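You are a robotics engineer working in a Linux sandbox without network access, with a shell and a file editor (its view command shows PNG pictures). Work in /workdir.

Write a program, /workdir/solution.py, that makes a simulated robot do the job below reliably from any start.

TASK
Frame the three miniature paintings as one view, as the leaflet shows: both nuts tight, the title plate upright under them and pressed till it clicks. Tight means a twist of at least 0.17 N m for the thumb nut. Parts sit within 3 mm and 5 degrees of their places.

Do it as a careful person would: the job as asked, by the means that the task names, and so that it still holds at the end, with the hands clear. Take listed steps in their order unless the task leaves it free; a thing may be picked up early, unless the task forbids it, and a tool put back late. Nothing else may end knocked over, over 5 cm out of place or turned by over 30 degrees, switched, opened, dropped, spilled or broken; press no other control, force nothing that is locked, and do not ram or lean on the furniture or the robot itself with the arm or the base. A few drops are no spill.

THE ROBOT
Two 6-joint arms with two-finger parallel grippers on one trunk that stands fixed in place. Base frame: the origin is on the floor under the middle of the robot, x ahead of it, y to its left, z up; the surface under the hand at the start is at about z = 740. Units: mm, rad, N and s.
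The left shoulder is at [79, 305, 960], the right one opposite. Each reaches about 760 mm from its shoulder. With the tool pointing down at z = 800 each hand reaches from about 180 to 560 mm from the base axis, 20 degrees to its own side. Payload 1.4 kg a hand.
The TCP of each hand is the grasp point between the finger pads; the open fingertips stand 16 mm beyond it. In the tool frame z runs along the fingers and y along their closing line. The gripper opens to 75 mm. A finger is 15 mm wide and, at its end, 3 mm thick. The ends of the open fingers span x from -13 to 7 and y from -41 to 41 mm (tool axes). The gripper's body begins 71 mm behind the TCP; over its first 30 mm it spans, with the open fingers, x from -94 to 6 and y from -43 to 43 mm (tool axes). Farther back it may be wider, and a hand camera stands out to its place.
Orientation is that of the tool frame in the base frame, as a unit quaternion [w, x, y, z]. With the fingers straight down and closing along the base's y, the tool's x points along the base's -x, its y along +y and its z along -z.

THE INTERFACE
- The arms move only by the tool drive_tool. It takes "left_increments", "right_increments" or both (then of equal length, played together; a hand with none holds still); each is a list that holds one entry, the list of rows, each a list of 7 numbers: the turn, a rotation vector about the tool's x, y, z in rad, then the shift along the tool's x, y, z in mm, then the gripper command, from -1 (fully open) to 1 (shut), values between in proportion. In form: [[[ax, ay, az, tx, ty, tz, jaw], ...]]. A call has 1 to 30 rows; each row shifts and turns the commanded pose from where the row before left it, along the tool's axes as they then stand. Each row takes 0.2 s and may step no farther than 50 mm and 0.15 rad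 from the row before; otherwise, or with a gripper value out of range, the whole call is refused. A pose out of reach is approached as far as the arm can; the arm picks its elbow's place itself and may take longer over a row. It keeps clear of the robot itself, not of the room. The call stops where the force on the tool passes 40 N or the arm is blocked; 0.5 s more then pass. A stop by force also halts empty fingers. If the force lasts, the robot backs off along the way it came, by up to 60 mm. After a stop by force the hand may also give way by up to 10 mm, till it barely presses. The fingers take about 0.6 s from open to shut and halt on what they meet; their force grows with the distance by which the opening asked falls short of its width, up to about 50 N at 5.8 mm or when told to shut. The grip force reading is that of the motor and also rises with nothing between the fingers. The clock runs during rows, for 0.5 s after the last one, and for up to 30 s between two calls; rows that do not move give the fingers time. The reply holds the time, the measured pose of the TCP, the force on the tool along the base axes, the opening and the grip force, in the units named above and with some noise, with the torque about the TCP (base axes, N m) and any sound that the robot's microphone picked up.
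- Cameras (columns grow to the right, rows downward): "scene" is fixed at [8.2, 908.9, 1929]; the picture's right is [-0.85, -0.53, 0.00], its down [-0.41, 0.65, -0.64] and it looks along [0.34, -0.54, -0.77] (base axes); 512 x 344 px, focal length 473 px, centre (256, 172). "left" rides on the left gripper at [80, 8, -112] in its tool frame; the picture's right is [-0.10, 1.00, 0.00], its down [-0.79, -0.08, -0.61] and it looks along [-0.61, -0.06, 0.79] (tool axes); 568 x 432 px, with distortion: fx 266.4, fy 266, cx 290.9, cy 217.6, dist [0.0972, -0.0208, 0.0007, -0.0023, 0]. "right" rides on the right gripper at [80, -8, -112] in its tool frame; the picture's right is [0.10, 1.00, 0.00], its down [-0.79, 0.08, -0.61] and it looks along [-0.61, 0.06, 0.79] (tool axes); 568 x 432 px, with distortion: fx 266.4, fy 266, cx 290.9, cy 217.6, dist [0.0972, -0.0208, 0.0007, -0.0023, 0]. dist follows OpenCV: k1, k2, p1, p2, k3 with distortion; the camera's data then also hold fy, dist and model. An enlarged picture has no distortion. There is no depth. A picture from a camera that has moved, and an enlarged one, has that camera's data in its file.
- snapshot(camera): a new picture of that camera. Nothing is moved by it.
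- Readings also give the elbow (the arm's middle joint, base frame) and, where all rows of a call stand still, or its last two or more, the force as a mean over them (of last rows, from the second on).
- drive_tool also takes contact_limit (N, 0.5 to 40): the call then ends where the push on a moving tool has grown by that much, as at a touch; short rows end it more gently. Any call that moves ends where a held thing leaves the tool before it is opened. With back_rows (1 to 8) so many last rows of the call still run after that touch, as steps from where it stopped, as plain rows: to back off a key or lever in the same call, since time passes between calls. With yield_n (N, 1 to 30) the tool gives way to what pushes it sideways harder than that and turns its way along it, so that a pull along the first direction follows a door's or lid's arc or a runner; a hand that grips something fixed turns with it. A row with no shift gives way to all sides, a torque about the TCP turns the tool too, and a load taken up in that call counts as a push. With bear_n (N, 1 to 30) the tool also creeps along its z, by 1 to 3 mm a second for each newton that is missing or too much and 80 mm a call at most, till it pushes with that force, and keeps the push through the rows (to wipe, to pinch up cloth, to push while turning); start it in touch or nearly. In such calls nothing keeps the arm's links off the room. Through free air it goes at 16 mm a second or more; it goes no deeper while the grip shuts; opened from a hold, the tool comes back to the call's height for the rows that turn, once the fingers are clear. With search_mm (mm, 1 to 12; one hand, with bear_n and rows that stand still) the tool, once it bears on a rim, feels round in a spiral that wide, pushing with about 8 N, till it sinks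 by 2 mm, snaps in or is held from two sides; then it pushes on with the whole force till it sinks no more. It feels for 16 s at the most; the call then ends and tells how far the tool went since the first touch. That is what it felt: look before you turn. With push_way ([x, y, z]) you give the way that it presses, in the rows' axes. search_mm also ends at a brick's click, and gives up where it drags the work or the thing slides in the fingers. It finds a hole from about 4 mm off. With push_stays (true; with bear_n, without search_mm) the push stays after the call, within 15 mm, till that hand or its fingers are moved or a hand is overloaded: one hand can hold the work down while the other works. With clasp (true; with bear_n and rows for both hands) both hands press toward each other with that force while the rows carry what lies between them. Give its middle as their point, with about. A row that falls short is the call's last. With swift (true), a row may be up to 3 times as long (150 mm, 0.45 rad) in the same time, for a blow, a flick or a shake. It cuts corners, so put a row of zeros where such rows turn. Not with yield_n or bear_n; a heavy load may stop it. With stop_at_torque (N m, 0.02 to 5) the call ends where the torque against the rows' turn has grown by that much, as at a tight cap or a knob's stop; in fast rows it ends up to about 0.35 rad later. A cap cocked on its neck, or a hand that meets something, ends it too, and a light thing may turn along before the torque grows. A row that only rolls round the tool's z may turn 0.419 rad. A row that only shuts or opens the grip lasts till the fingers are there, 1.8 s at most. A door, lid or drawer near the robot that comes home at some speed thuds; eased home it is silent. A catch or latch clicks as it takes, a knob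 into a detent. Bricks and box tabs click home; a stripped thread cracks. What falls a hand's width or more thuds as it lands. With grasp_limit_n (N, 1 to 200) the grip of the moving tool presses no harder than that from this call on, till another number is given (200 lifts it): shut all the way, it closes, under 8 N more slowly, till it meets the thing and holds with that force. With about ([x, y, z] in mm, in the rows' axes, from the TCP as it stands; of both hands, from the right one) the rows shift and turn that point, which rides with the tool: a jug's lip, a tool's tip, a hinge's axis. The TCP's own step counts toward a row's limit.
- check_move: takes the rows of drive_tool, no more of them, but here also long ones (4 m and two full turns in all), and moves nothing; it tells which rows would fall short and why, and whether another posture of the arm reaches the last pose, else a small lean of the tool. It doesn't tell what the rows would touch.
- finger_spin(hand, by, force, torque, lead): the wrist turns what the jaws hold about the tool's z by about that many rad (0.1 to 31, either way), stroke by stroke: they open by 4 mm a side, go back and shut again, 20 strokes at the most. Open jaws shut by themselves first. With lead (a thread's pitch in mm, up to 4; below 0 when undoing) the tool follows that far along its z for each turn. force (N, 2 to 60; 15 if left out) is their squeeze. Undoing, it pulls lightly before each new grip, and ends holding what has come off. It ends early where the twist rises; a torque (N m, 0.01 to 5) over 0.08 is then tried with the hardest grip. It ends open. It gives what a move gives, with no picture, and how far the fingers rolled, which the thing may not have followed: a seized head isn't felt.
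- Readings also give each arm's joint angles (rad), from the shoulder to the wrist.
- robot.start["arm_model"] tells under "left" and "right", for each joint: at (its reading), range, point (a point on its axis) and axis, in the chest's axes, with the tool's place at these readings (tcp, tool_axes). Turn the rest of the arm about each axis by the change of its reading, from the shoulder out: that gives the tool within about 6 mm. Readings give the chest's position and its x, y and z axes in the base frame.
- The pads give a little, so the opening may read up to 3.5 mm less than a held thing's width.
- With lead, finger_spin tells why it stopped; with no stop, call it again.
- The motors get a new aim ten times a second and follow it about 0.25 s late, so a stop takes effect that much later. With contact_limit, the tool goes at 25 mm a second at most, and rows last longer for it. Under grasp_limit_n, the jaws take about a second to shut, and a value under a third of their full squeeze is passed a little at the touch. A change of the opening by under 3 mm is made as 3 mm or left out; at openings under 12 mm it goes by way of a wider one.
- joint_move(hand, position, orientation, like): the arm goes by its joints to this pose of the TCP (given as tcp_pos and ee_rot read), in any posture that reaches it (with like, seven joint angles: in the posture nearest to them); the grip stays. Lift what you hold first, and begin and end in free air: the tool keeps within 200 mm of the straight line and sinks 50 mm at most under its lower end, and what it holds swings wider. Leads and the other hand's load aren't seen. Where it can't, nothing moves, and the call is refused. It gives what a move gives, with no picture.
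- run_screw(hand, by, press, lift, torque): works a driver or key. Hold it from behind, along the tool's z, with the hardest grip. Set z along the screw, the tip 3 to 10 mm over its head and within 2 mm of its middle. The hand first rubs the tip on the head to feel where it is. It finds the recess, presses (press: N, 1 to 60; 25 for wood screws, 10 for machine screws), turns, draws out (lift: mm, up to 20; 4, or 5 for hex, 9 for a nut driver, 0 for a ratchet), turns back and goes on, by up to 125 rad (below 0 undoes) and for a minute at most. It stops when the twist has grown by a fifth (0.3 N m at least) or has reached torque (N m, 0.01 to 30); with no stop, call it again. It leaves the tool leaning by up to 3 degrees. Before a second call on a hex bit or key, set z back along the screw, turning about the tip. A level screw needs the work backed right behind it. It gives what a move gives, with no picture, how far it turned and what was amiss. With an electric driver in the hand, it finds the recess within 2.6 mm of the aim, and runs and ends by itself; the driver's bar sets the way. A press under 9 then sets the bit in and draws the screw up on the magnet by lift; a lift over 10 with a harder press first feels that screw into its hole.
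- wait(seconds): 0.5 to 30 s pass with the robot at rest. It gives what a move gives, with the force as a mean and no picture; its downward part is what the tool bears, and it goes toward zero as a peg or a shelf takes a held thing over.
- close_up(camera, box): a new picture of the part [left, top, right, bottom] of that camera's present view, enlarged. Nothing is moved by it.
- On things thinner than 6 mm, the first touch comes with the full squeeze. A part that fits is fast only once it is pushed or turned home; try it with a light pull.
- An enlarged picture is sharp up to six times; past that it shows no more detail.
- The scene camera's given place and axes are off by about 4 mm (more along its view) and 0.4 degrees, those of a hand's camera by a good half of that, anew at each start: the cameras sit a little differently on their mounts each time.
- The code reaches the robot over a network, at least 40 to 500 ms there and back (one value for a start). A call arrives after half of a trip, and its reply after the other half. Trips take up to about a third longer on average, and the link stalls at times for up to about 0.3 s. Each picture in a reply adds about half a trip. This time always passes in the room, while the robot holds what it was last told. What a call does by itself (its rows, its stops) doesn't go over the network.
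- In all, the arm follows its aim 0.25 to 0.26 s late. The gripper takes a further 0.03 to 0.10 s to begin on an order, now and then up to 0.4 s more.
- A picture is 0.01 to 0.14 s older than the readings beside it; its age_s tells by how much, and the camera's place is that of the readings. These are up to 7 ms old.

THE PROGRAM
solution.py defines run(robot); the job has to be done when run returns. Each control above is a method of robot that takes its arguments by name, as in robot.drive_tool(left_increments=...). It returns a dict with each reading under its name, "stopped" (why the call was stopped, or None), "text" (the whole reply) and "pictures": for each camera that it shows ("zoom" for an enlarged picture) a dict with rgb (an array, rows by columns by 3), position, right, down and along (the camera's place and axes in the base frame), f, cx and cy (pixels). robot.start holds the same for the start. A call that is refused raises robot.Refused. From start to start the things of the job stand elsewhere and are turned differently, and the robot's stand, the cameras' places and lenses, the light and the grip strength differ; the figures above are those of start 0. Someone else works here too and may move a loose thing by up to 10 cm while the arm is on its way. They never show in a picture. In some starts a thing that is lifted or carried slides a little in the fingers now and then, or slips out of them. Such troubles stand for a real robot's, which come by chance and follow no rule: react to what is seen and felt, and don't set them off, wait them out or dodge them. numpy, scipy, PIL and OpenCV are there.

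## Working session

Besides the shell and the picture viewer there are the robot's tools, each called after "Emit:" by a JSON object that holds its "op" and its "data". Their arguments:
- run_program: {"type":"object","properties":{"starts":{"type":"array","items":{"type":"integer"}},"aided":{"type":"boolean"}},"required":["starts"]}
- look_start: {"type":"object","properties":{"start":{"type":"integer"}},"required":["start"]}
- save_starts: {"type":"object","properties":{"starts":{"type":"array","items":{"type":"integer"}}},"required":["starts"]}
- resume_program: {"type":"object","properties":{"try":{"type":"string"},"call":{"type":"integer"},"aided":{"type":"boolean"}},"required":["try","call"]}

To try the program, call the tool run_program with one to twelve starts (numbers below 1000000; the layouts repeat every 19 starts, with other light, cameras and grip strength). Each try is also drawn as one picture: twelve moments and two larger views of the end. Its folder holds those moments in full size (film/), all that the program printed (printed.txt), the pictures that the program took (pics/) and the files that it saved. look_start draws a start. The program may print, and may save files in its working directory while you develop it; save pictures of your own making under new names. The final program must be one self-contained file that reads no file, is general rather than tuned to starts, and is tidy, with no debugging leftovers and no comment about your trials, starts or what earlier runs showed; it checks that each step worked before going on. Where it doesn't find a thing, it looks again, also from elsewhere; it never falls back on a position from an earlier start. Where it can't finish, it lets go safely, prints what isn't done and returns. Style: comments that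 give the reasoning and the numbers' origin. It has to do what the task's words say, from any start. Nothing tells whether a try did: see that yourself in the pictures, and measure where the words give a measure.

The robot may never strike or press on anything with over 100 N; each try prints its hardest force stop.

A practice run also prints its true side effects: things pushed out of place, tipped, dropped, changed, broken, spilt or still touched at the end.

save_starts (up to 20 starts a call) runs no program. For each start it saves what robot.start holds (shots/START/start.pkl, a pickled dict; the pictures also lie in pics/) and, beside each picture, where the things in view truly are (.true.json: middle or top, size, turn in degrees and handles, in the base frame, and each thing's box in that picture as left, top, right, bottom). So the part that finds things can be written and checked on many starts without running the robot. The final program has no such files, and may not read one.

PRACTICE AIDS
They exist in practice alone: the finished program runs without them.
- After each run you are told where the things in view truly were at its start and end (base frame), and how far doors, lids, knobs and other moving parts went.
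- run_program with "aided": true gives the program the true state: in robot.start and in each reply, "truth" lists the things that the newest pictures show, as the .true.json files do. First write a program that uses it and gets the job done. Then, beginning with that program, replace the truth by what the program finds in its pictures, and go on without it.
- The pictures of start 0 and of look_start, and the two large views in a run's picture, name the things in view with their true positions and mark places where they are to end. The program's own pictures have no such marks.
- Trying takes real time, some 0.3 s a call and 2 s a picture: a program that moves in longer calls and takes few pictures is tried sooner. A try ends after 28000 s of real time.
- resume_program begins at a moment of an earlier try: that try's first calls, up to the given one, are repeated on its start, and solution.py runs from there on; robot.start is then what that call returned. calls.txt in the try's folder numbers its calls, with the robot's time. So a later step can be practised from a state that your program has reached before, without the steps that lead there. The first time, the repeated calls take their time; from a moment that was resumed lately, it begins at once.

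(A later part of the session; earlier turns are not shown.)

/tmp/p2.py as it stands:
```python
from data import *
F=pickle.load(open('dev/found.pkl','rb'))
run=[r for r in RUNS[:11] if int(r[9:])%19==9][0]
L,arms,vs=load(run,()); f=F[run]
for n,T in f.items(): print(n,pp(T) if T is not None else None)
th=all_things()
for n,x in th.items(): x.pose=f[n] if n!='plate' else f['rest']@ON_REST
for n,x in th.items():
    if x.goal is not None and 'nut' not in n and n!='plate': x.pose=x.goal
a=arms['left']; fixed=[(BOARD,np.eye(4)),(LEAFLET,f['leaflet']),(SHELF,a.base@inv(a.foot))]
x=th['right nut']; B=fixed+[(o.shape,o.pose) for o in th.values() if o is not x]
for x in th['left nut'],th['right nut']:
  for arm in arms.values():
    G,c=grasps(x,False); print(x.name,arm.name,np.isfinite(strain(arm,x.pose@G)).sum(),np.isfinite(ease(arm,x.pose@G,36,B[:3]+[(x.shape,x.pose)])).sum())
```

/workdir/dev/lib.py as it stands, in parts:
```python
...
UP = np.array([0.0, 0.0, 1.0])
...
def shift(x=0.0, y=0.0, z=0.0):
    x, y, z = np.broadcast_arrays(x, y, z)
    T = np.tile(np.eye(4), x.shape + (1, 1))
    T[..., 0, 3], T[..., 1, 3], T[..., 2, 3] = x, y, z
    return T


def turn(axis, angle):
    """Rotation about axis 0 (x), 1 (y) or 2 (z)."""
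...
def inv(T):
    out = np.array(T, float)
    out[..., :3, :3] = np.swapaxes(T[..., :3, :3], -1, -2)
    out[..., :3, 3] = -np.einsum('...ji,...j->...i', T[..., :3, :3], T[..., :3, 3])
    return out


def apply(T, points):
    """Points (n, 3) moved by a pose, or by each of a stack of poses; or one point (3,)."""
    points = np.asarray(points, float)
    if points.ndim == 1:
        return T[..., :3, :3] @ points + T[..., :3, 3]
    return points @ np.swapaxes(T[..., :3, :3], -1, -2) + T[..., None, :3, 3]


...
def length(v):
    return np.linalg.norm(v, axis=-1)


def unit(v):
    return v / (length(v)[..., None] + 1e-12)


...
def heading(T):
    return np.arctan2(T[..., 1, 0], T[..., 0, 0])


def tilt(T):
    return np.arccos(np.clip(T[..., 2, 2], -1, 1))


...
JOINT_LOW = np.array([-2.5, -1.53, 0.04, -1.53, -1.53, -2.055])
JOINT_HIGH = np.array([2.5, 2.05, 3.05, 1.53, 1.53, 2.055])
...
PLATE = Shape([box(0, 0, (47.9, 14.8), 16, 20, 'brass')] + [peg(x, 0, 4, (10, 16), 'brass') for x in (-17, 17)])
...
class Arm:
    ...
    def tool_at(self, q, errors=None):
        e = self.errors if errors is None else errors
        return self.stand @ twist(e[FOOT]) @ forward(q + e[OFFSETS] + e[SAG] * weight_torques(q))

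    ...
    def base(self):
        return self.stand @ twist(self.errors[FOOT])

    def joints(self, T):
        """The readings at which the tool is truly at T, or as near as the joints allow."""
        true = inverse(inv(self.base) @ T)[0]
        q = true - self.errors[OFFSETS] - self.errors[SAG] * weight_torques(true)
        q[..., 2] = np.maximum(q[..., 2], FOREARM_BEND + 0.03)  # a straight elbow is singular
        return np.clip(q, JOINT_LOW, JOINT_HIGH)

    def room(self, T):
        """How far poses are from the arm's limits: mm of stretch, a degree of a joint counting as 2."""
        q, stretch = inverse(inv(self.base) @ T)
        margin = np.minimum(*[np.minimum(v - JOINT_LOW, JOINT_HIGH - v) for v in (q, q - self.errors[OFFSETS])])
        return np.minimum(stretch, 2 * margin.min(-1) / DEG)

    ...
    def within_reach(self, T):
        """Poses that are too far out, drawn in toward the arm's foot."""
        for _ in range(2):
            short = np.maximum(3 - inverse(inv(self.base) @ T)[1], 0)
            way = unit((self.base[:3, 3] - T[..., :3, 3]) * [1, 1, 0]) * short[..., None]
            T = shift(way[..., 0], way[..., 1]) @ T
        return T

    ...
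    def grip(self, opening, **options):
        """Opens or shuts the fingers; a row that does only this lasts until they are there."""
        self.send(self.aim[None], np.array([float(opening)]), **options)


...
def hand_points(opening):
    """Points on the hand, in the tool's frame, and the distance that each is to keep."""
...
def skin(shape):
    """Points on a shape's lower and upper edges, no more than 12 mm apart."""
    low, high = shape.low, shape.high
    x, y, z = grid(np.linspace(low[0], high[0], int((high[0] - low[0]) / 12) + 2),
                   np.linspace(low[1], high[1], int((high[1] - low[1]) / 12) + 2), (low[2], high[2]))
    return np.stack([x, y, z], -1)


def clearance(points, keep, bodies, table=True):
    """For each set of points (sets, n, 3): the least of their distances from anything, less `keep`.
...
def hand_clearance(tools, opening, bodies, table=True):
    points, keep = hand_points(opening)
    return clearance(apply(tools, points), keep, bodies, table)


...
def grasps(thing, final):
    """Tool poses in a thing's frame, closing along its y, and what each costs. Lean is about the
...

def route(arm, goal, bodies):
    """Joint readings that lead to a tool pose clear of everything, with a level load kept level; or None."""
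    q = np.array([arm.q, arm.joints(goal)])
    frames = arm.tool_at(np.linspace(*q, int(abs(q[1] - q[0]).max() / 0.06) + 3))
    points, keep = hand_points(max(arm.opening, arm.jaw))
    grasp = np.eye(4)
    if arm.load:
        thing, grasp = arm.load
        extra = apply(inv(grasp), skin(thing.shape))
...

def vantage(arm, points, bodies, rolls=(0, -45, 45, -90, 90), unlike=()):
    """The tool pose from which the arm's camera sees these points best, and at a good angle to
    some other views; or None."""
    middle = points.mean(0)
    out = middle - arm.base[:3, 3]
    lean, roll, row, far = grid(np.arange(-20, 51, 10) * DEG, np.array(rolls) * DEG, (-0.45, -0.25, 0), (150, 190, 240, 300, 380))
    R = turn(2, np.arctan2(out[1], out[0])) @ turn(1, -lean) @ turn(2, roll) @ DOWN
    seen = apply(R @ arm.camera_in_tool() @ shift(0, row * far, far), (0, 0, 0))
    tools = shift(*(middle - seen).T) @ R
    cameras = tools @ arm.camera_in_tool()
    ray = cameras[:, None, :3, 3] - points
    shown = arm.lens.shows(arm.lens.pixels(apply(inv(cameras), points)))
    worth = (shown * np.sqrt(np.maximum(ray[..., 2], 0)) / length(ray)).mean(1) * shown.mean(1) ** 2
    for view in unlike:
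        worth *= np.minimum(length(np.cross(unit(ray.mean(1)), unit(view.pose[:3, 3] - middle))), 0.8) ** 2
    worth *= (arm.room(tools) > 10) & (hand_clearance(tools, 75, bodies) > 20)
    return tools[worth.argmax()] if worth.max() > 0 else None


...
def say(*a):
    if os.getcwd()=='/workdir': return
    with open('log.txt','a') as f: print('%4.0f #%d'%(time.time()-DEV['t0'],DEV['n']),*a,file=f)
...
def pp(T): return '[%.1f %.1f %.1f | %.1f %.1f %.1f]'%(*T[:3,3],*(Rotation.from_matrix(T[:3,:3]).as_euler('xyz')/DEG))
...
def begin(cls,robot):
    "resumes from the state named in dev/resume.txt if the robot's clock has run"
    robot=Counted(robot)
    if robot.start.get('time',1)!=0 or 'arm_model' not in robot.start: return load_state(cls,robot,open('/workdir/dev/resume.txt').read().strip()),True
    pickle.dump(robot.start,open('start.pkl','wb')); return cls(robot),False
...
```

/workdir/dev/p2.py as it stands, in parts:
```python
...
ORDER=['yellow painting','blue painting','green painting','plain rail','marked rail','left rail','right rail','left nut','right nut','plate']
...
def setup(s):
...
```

```bash
cd /workdir; export OMP_NUM_THREADS=1 OPENBLAS_NUM_THREADS=1; cp dev/lib.py dev/lib_old.py; cat > /tmp/e.py <<'E'
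import sys,re; sys.path.insert(0,'/workdir/dev')
s=open('/workdir/src/h_plan.py').read()
a,b=s.index('def route('),s.index('def vantage')
s=s[:a]+'''def detours(arm, tools):
    """Paths of joint readings along some tool poses. They rise, and draw in toward the arm's foot where
    they are farthest out; low ones come first, as a load may slip out. Last come ways round by chance."""
    tools = tools[[0] * 6 + list(range(len(tools))) + [-1] * 6]
    share = np.minimum(np.minimum(np.arange(len(tools)), np.arange(len(tools))[::-1]) / 6, 1)[:, None]
    inward = (arm.base[:3, 3] - tools[:, :3, 3]) * [1, 1, 0]
    out = length(inward)[:, None]

    def bent(lift, pull):
        away = lift * UP + np.maximum(pull + out - out.max(), 0) * unit(inward)
        return arm.joints(arm.within_reach(shift(*(share * away).T) @ tools))

    for lift, pull in sorted(itertools.product((0, 20, 45, 80, 130), (0, 40, 90, 150, 220)), key=lambda v: 2.5 * v[0] + v[1]):
        yield bent(lift, pull)
    random = np.random.default_rng(len(arm.sightings))
    for _ in range(300):
        path = bent(*random.uniform(0, (130, 150)))
        stops = np.linspace(path[6], path[-7], 4)
        stops[1:3] = np.clip(stops[1:3] + random.normal(0, 0.3, (2, 6)), JOINT_LOW + 0.1, JOINT_HIGH - 0.1)
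        yield np.vstack([path[:6], np.linspace(stops[:-1], stops[1:], 14, axis=1).reshape(-1, 6), path[-6:]])


def route(arm, goal, bodies):
    """Joint readings that lead to a tool pose clear of everything, with a level load kept level; or None."""
    q = np.array([arm.q, arm.joints(goal)])
    frames = arm.tool_at(np.linspace(*q, int(abs(q[1] - q[0]).max() / 0.06) + 3))
    points, keep = hand_points(max(arm.opening, arm.jaw))
    grasp = np.eye(4)
    if arm.load:
        thing, grasp = arm.load
        extra = apply(inv(grasp), skin(thing.shape))
        points, keep = np.vstack([points, extra]), np.r_[keep, np.full(len(extra), 2.0)]
        frames = frames @ inv(grasp)
        if tilt(frames[[0, -1]]).max() < 0.6:
            frames[1:-1, :3, :3] = turn(2, heading(frames[1:-1]))[:, :3, :3]
    frames[:, 2, 3] = np.linspace(frames[0, 2, 3], frames[-1, 2, 3], len(frames))
    best, best_path = -6, None
    for number, path in enumerate(detours(arm, frames @ grasp)):
        if best >= 0 or (number > 25 and best > -3):
            break
        path[[0, -1]] = q
        places = apply(arm.tool_at(path), points)
        gap = clearance(places, keep, bodies)
        # The hand is to keep 12 mm clear, but may be as near as it has to be at both ends.
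        way = np.r_[0, np.cumsum(length(np.diff(places, axis=0)).max(1))]
        spare = (gap - np.minimum(np.minimum(gap[0] + way / 8, gap[-1] + (way[-1] - way) / 8) - 2, 12)).min()
        if spare > best and abs(np.diff(path, axis=0)).max() < 0.6:
            best, best_path = spare, path
    say('route', number, '%.1f' % best)  #dev
    return best_path


'''+s[b:]
open('/workdir/src/h_plan.py','w').write(s)
E
./py /tmp/e.py && ./build.py lib; cat src/b_kin.py | head -30; head -8 dev/data.py; cat > dev/br.py <<'E'
"route benchmark"
from p2 import *
import lib,lib_old
log=[]; lib.say=lambda *a: log.append(a); lib_old.say=lambda *a: None
rng=np.random.default_rng(0); N=0; bad=[0,0]; nums=[]
for s in map(int,sys.argv[1:] or range(19)):
    arms,th,fixed=setup(s)
    for n in ORDER:
        x=th[n]; x.shape=PLATE if n=='plate' else x.shape; B=fixed+[(o.shape,o.pose) for o in th.values() if o is not x]
        # random far and near holds of the thing, low over the table
        G,c=grasps(x,False); 
        for rep in range(3):
            arm=arms[rng.integers(2)]; g=G[rng.integers(len(G))]; P=[]
            for k in range(600):
                T=shift(rng.uniform(-520,520),rng.uniform(-290,280),rng.uniform(45,62))@turn(2,rng.uniform(0,6.3))
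                T0=shift(z=-T[2,3])@T
                if 4<arm.room(T0@g) and arm.room(T@g)>3 and min(hand_clearance(np.array([shift(z=3)@T0@g,T@g]),x.grip.open,B))>0 and clearance(apply(T0,skin(x.shape))[None],0,B,False)[0]>5: P.append(T)
                if len(P)==2: break
            if len(P)<2: continue
            arm.q=arm.joints(P[0]@g); arm.load=x,g; arm.opening=x.grip.width; arm.jaw=0; N+=1; t=time.time()
            r=[lib_old.route(arm,P[1]@g,B),route(arm,P[1]@g,B)]; nums.append(log[-1][1])
            for i in 0,1: bad[i]+=r[i] is None
            if r[0] is None or r[1] is None or nums[-1]>25: print(s,n,arm.name,pp(P[0]@g),pp(P[1]@g),[v is not None for v in r],log[-1],'%.1fs'%(time.time()-t),flush=True)
            arm.load=None
        x.pose=x.goal
print(N,bad,np.bincount(np.minimum(nums,26)))
E
timeout 550 ./py dev/br.py
```

```text
# ---------------------------------------------------------------------------------------------
# The arm's geometry. Link lengths and joint ranges are those of robot.start['arm_model'].
# Joints: base turn, shoulder, elbow, wrist pitch, wrist swing, roll.

UPPER_ARM = 264.0
FOREARM, FOREARM_BEND = np.hypot(245.0, 60.0), np.arctan2(60.0, 245.0)
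STRETCH = UPPER_ARM + FOREARM
JOINT_AXES = (2, 1, 1, 1, 0, 2)
JOINT_LOW = np.array([-2.5, -1.53, 0.04, -1.53, -1.53, -2.055])
JOINT_HIGH = np.array([2.5, 2.05, 3.05, 1.53, 1.53, 2.055])
LINKS = [np.eye(4), shift(20), shift(z=UPPER_ARM) @ turn(1, -np.pi / 2),
         shift(245, 0, 60) @ turn(1, -np.pi / 2), shift(z=-74), np.eye(4)]
FLANGE = shift(-44, 0, -166.3) @ DOWN
STIFFNESS = np.array([80, 80, 80, 10, 10, 10])  # N m to the rad, from how far the joints trail under load
# Rough link masses (joint, centre, kg) of such an arm; they only give the sag its pattern.
MASSES = [(1, (0, 0, 132), 1.47), (2, (122, 0, 55), 0.98), (3, (0, 0, -55), 0.47),
          (4, (0, 0, -30), 0.4), (5, (-10, 0, -80), 0.8)]


def joint_frames(q):
    frames, T = [], np.eye(4)
    for j in range(6):
        T = T @ LINKS[j] @ turn(JOINT_AXES[j], q[..., j])
        frames.append(T)
    return frames


def forward(q):
    """The tool's pose from the foot of the arm."""
    return joint_frames(q)[-1] @ FLANGE
import sys; sys.path.insert(0,'/workdir/dev')
from geom2 import *
import glob,lib
LAY=pickle.load(open('/workdir/dev/layouts.pkl','rb'))
BP={s:[t['centre'][:2] for t in LAY[s] if t['name']=='backing board'] for s in LAY}; BP[9]=[(530,-100)]; BP[0]=[(580,0)]; BP[12]=[(530,-150)]; BP[14]=[(530,0)]
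CAL={}
for k in('011','012'): CAL.update(pickle.load(open(f'/workdir/dev/cal{k}.pkl','rb')))
RUNS=sorted({r for r,h in CAL})
0 plain rail right [351.0 -235.7 79.1 | -180.0 40.0 -171.0] [67.4 -276.8 73.7 | 180.0 40.0 3.8] [True, True] ('route', 37, '12.6') 0.5s
0 plain rail right [406.9 -231.5 77.1 | -154.6 -18.2 179.6] [107.1 -282.8 80.6 | -154.6 -18.2 -109.1] [False, False] ('route', 324, '-6.0') 2.4s
0 right rail left [-251.8 -271.5 68.2 | -172.0 -5.0 161.0] [-328.2 -278.2 79.4 | -172.0 -5.0 16.0] [False, True] ('route', 95, '9.4') 0.8s
1 blue painting left [-404.0 -191.4 70.6 | 180.0 -30.0 172.7] [-457.7 -201.7 81.6 | 180.0 -30.0 -17.4] [False, True] ('route', 162, '2.2') 1.1s
1 marked rail right [238.4 4.0 81.7 | -170.3 34.6 -46.5] [192.9 -143.8 80.9 | -170.3 34.6 -135.9] [False, False] ('route', 324, '-6.0') 2.8s
1 marked rail right [361.5 -276.1 75.6 | 161.7 -28.7 -154.6] [186.3 -200.2 72.9 | 161.7 -28.7 0.4] [False, False] ('route', 324, '-6.0') 3.1s
2 yellow painting right [-3.2 -166.5 68.1 | -180.0 35.0 -100.3] [269.4 37.1 72.7 | 180.0 35.0 -85.0] [True, True] ('route', 26, '-0.5') 0.2s
2 yellow painting right [273.4 76.1 74.8 | -175.4 29.9 -92.2] [-326.6 -236.8 77.1 | -175.4 29.9 -22.0] [True, True] ('route', 26, '-0.5') 0.2s
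2 green painting left [-298.2 -125.3 84.1 | -171.5 19.8 -172.4] [-418.9 -197.3 78.3 | -171.5 19.8 -44.0] [True, True] ('route', 26, '-2.8') 0.3s
2 plain rail right [194.8 -241.7 70.0 | -160.7 -33.5 146.7] [240.2 -227.2 76.1 | -160.7 -33.5 -56.0] [False, False] ('route', 324, '-6.0') 3.2s
2 marked rail right [431.0 -118.0 74.6 | 155.9 -4.6 -168.5] [-50.7 -289.8 78.3 | 155.9 -4.6 -22.4] [True, True] ('route', 144, '0.6') 1.3s
2 right rail left [-410.3 -94.4 81.7 | -180.0 45.0 -153.5] [-504.2 -284.8 74.1 | 180.0 45.0 2.4] [False, True] ('route', 53, '-2.9') 0.5s
3 blue painting right [148.5 -188.2 79.2 | -172.0 -5.0 153.0] [238.9 -187.4 68.1 | -172.0 -5.0 144.2] [True, True] ('route', 26, '-2.0') 0.2s
3 plain rail right [-320.0 -165.9 77.2 | 171.9 9.9 -26.1] [412.5 -24.6 83.2 | 171.9 9.9 125.6] [True, True] ('route', 48, '-2.6') 0.6s
3 marked rail left [-451.6 -83.8 70.7 | 163.9 4.8 -20.6] [-192.7 -132.7 73.0 | 163.9 4.8 106.0] [True, True] ('route', 26, '-1.9') 0.5s
3 marked rail right [358.4 74.0 71.5 | 155.7 -9.1 138.6] [161.1 -200.2 77.5 | 155.7 -9.1 -10.7] [True, True] ('route', 26, '25.6') 0.5s
4 plain rail left [-226.0 -100.4 77.3 | 153.8 -22.7 11.6] [-269.9 -262.0 74.5 | 153.8 -22.7 -54.2] [True, True] ('route', 324, '-5.8') 2.9s
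4 plain rail right [403.1 -79.4 79.8 | -160.7 -33.5 -24.4] [-78.3 -161.5 71.4 | -160.7 -33.5 163.0] [True, True] ('route', 53, '28.0') 0.8s
4 plain rail right [317.5 -308.7 73.4 | 172.0 0.0 122.9] [341.8 -115.6 78.4 | 172.0 0.0 -39.4] [False, True] ('route', 33, '-0.3') 0.5s
5 plain rail right [-43.0 -251.5 82.1 | -180.0 -10.0 -156.8] [-14.3 -192.4 65.9 | 180.0 -10.0 -4.2] [False, True] ('route', 37, '2.1') 0.6s
5 marked rail right [292.8 -95.2 75.2 | -171.7 -14.9 -148.2] [-213.2 -184.5 83.1 | -171.7 -14.9 68.2] [True, True] ('route', 324, '-5.2') 3.1s
5 left rail left [-111.1 -240.1 76.2 | 180.0 30.0 149.4] [-318.1 -190.4 79.0 | 180.0 30.0 -17.0] [False, True] ('route', 26, '17.0') 0.4s
6 plain rail left [-444.8 -155.4 73.0 | 180.0 -20.0 -86.7] [-106.9 -145.5 70.4 | 180.0 -20.0 -11.0] [True, True] ('route', 324, '-4.1') 3.0s
6 left rail right [398.7 -166.9 70.5 | -180.0 30.0 137.2] [112.8 -212.7 83.3 | 180.0 30.0 44.6] [False, True] ('route', 26, '2.0') 0.5s
6 right nut left [-30.4 -115.3 66.8 | 180.0 45.0 -87.6] [-489.3 -104.4 74.2 | 180.0 45.0 3.7] [True, True] ('route', 26, '-2.7') 0.2s
7 marked rail left [-225.7 -144.8 72.0 | -163.5 -14.4 -102.4] [-461.0 -21.4 80.0 | -163.5 -14.4 -11.3] [False, False] ('route', 324, '-6.0') 2.9s
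8 yellow painting right [324.2 -242.9 76.2 | -171.2 24.7 -20.6] [136.4 -149.0 80.9 | -171.2 24.7 -83.0] [True, True] ('route', 26, '-0.7') 0.3s
8 plain rail right [254.0 -266.0 79.7 | -160.7 -33.5 -143.0] [275.1 -111.5 66.2 | -160.7 -33.5 -11.9] [False, False] ('route', 324, '-6.0') 3.0s
9 plain rail right [353.6 -204.8 81.4 | -160.7 -33.5 -32.2] [178.9 -164.6 79.1 | -160.7 -33.5 155.6] [False, True] ('route', 53, '27.5') 0.7s
9 plain rail right [308.6 -167.3 80.0 | 154.6 18.2 -39.4] [536.9 -245.8 77.4 | 154.6 18.2 152.0] [False, True] ('route', 47, '8.6') 0.6s
10 plain rail left [-602.4 -286.9 75.3 | -153.8 -22.7 14.4] [-299.7 -102.4 82.1 | -153.8 -22.7 -60.1] [True, True] ('route', 324, '-3.2') 2.7s
11 plain rail right [-42.6 -142.1 69.7 | 154.6 18.2 -34.1] [173.0 169.3 84.0 | 154.6 18.2 174.0] [True, True] ('route', 37, '8.3') 0.5s
11 marked rail left [-406.5 -181.9 68.5 | -163.8 -9.6 -167.9] [-433.4 -2.1 76.9 | -163.8 -9.6 -46.6] [True, True] ('route', 26, '-3.0') 0.3s
11 marked rail right [-62.0 -223.9 81.9 | 163.5 -14.4 7.6] [461.8 -174.2 80.9 | 163.5 -14.4 -140.6] [False, False] ('route', 324, '-6.0') 2.8s
12 green painting right [230.5 -182.4 67.9 | 175.4 29.9 169.5] [236.6 -162.6 79.9 | 175.4 29.9 -78.1] [True, True] ('route', 26, '-0.9') 0.3s
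12 plain rail right [-295.2 -252.9 71.0 | -155.3 13.7 92.2] [472.4 -259.5 68.4 | -155.3 13.7 165.8] [False, False] ('route', 324, '-6.0') 3.0s
12 plain rail right [-70.1 -219.8 73.7 | -154.6 -18.2 -85.9] [364.1 -247.9 75.6 | -154.6 -18.2 -20.8] [True, True] ('route', 324, '-4.8') 3.0s
12 right rail left [-112.5 -176.3 74.9 | 180.0 50.0 177.0] [-505.9 -258.0 81.5 | 180.0 50.0 -6.6] [False, True] ('route', 26, '3.1') 0.3s
13 green painting right [-388.2 -225.8 79.7 | 175.1 -34.9 -143.0] [449.3 -283.4 68.2 | 175.1 -34.9 85.2] [True, True] ('route', 26, '-2.4') 0.3s
13 plain rail left [-493.4 11.6 75.5 | 172.0 -5.0 20.6] [-380.5 -78.3 77.7 | 172.0 -5.0 -175.3] [False, True] ('route', 47, '23.7') 0.6s
14 marked rail right [412.8 -207.9 67.1 | 180.0 -35.0 -79.0] [294.6 -281.9 78.0 | -180.0 -35.0 -166.2] [False, False] ('route', 324, '-6.0') 2.7s
14 right rail right [301.6 -120.0 80.2 | 162.4 24.0 168.4] [456.4 -276.6 75.3 | 162.4 24.0 -23.9] [False, True] ('route', 26, '18.0') 0.4s
14 left nut left [-59.8 -161.6 75.3 | 180.0 10.0 -69.2] [96.7 -242.1 69.6 | -180.0 10.0 108.5] [True, True] ('route', 26, '-0.7') 0.2s
14 right nut left [-260.1 -217.1 73.2 | 180.0 45.0 -24.9] [-447.6 -148.8 71.4 | 180.0 45.0 -153.6] [False, True] ('route', 26, '6.6') 0.3s
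15 green painting left [-491.5 -50.7 80.3 | 176.0 -5.0 -173.8] [-499.3 -224.0 71.7 | 176.0 -5.0 -5.9] [True, True] ('route', 95, '-2.5') 0.7s
15 plain rail left [-258.0 -112.0 72.7 | 170.8 -29.7 -42.7] [-318.5 -200.8 68.3 | 170.8 -29.7 -62.6] [True, True] ('route', 26, '-2.4') 0.2s
15 plain rail left [-441.9 -129.5 82.7 | 163.9 -4.8 8.7] [-459.5 25.0 81.8 | 163.9 -4.8 -152.2] [True, True] ('route', 26, '4.3') 0.4s
15 left rail right [229.2 71.9 68.6 | 180.0 -25.0 0.8] [-8.9 -215.6 79.3 | -180.0 -25.0 -133.6] [True, True] ('route', 324, '-5.9') 2.4s
16 plain rail right [-205.0 -185.0 72.1 | 163.5 14.4 -40.8] [491.5 -91.4 71.5 | 163.5 14.4 135.9] [False, True] ('route', 324, '-3.6') 3.0s
16 plain rail right [121.0 -242.7 72.6 | -155.9 -4.6 -169.9] [400.2 -31.1 81.4 | -155.9 -4.6 -29.2] [False, False] ('route', 324, '-6.0') 3.0s
16 marked rail right [484.1 -341.3 79.0 | -155.9 4.6 76.9] [343.1 -106.2 78.8 | -155.9 4.6 -94.7] [False, True] ('route', 324, '-4.1') 2.9s
16 marked rail right [-108.8 -210.4 78.8 | 180.0 40.0 13.9] [412.8 -10.0 70.9 | -180.0 40.0 -144.7] [True, True] ('route', 26, '-1.2') 0.3s
16 right rail left [-254.0 -238.1 79.4 | -160.7 -33.5 -133.3] [-172.3 -265.5 78.4 | -160.7 -33.5 -134.6] [True, True] ('route', 324, '-3.5') 2.1s
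16 right rail right [371.4 -340.4 75.0 | -160.7 -33.5 83.1] [59.4 -225.3 72.1 | -160.7 -33.5 -135.3] [False, False] ('route', 324, '-6.0') 2.4s
16 right nut right [-335.0 -223.9 78.6 | 180.0 40.0 45.0] [385.6 -133.9 68.8 | -180.0 40.0 -123.0] [True, True] ('route', 26, '-0.4') 0.2s
17 plain rail right [514.2 -386.3 74.2 | -160.7 -33.5 95.4] [-112.4 -180.7 79.8 | -160.7 -33.5 -167.1] [True, True] ('route', 324, '-3.3') 3.1s
17 left rail right [359.8 -228.4 70.8 | 170.8 29.7 -24.8] [231.4 -238.2 76.5 | 170.8 29.7 -7.1] [True, True] ('route', 324, '-3.1') 2.2s
17 right rail right [188.6 -187.6 76.0 | 163.9 4.8 -164.1] [121.4 -197.8 72.0 | 163.9 4.8 2.5] [False, True] ('route', 37, '0.8') 0.4s
534 [27, 11] [  0 394   0  50   0   0  10   1   1   0   1  11   0   0   0   0   0   0   8   0   0   0   0   0   0   0  58]
```

```bash
cd /workdir && ls && wc -l src/*.py && ls runs | tail -15 && cat build.py
```

```text
bak
build.py
dev
exp
mem.log
mont.py
pics
py
runs
shots
solution.py
src
start0
v
   104 src/a_math.py
    68 src/b_kin.py
   314 src/c_vision.py
    97 src/d_shapes.py
   252 src/e_arm.py
    94 src/f_table.py
   257 src/g_things.py
   361 src/h_plan.py
   252 src/i_bench.py
   559 src/j_job.py
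    12 src/k_run.py
  2370 total
034_start101
034_start102
034_start103
035_start38
035_start40
035_start45
035_start46
035_start48
035_start50
035_start58
035_start59
035_start61
035_start64
035_start70
035_start74
#!/usr/bin/env python
"""build.py [final | EXPERIMENT]: joins src/*.py into solution.py; dev lines (#dev) are dropped in the final build."""
import glob,sys,re
mode=sys.argv[1] if len(sys.argv)>1 else 'dev'
text='\n\n'.join(open(f).read() for f in sorted(glob.glob('/workdir/src/*.py')))
if mode=='final': text=''.join(l for l in text.splitlines(True) if not l.rstrip().endswith('#dev'))
else:
    text+='\n\n'+open('/workdir/dev/hooks.py').read()
    if mode not in('dev','lib'): text+='\n\n'+open(f'/workdir/exp/{mode}.py').read()
open('/workdir/dev/lib.py' if mode=='lib' else '/workdir/solution.py','w').write(text)
compile(text,'solution.py','exec')
```

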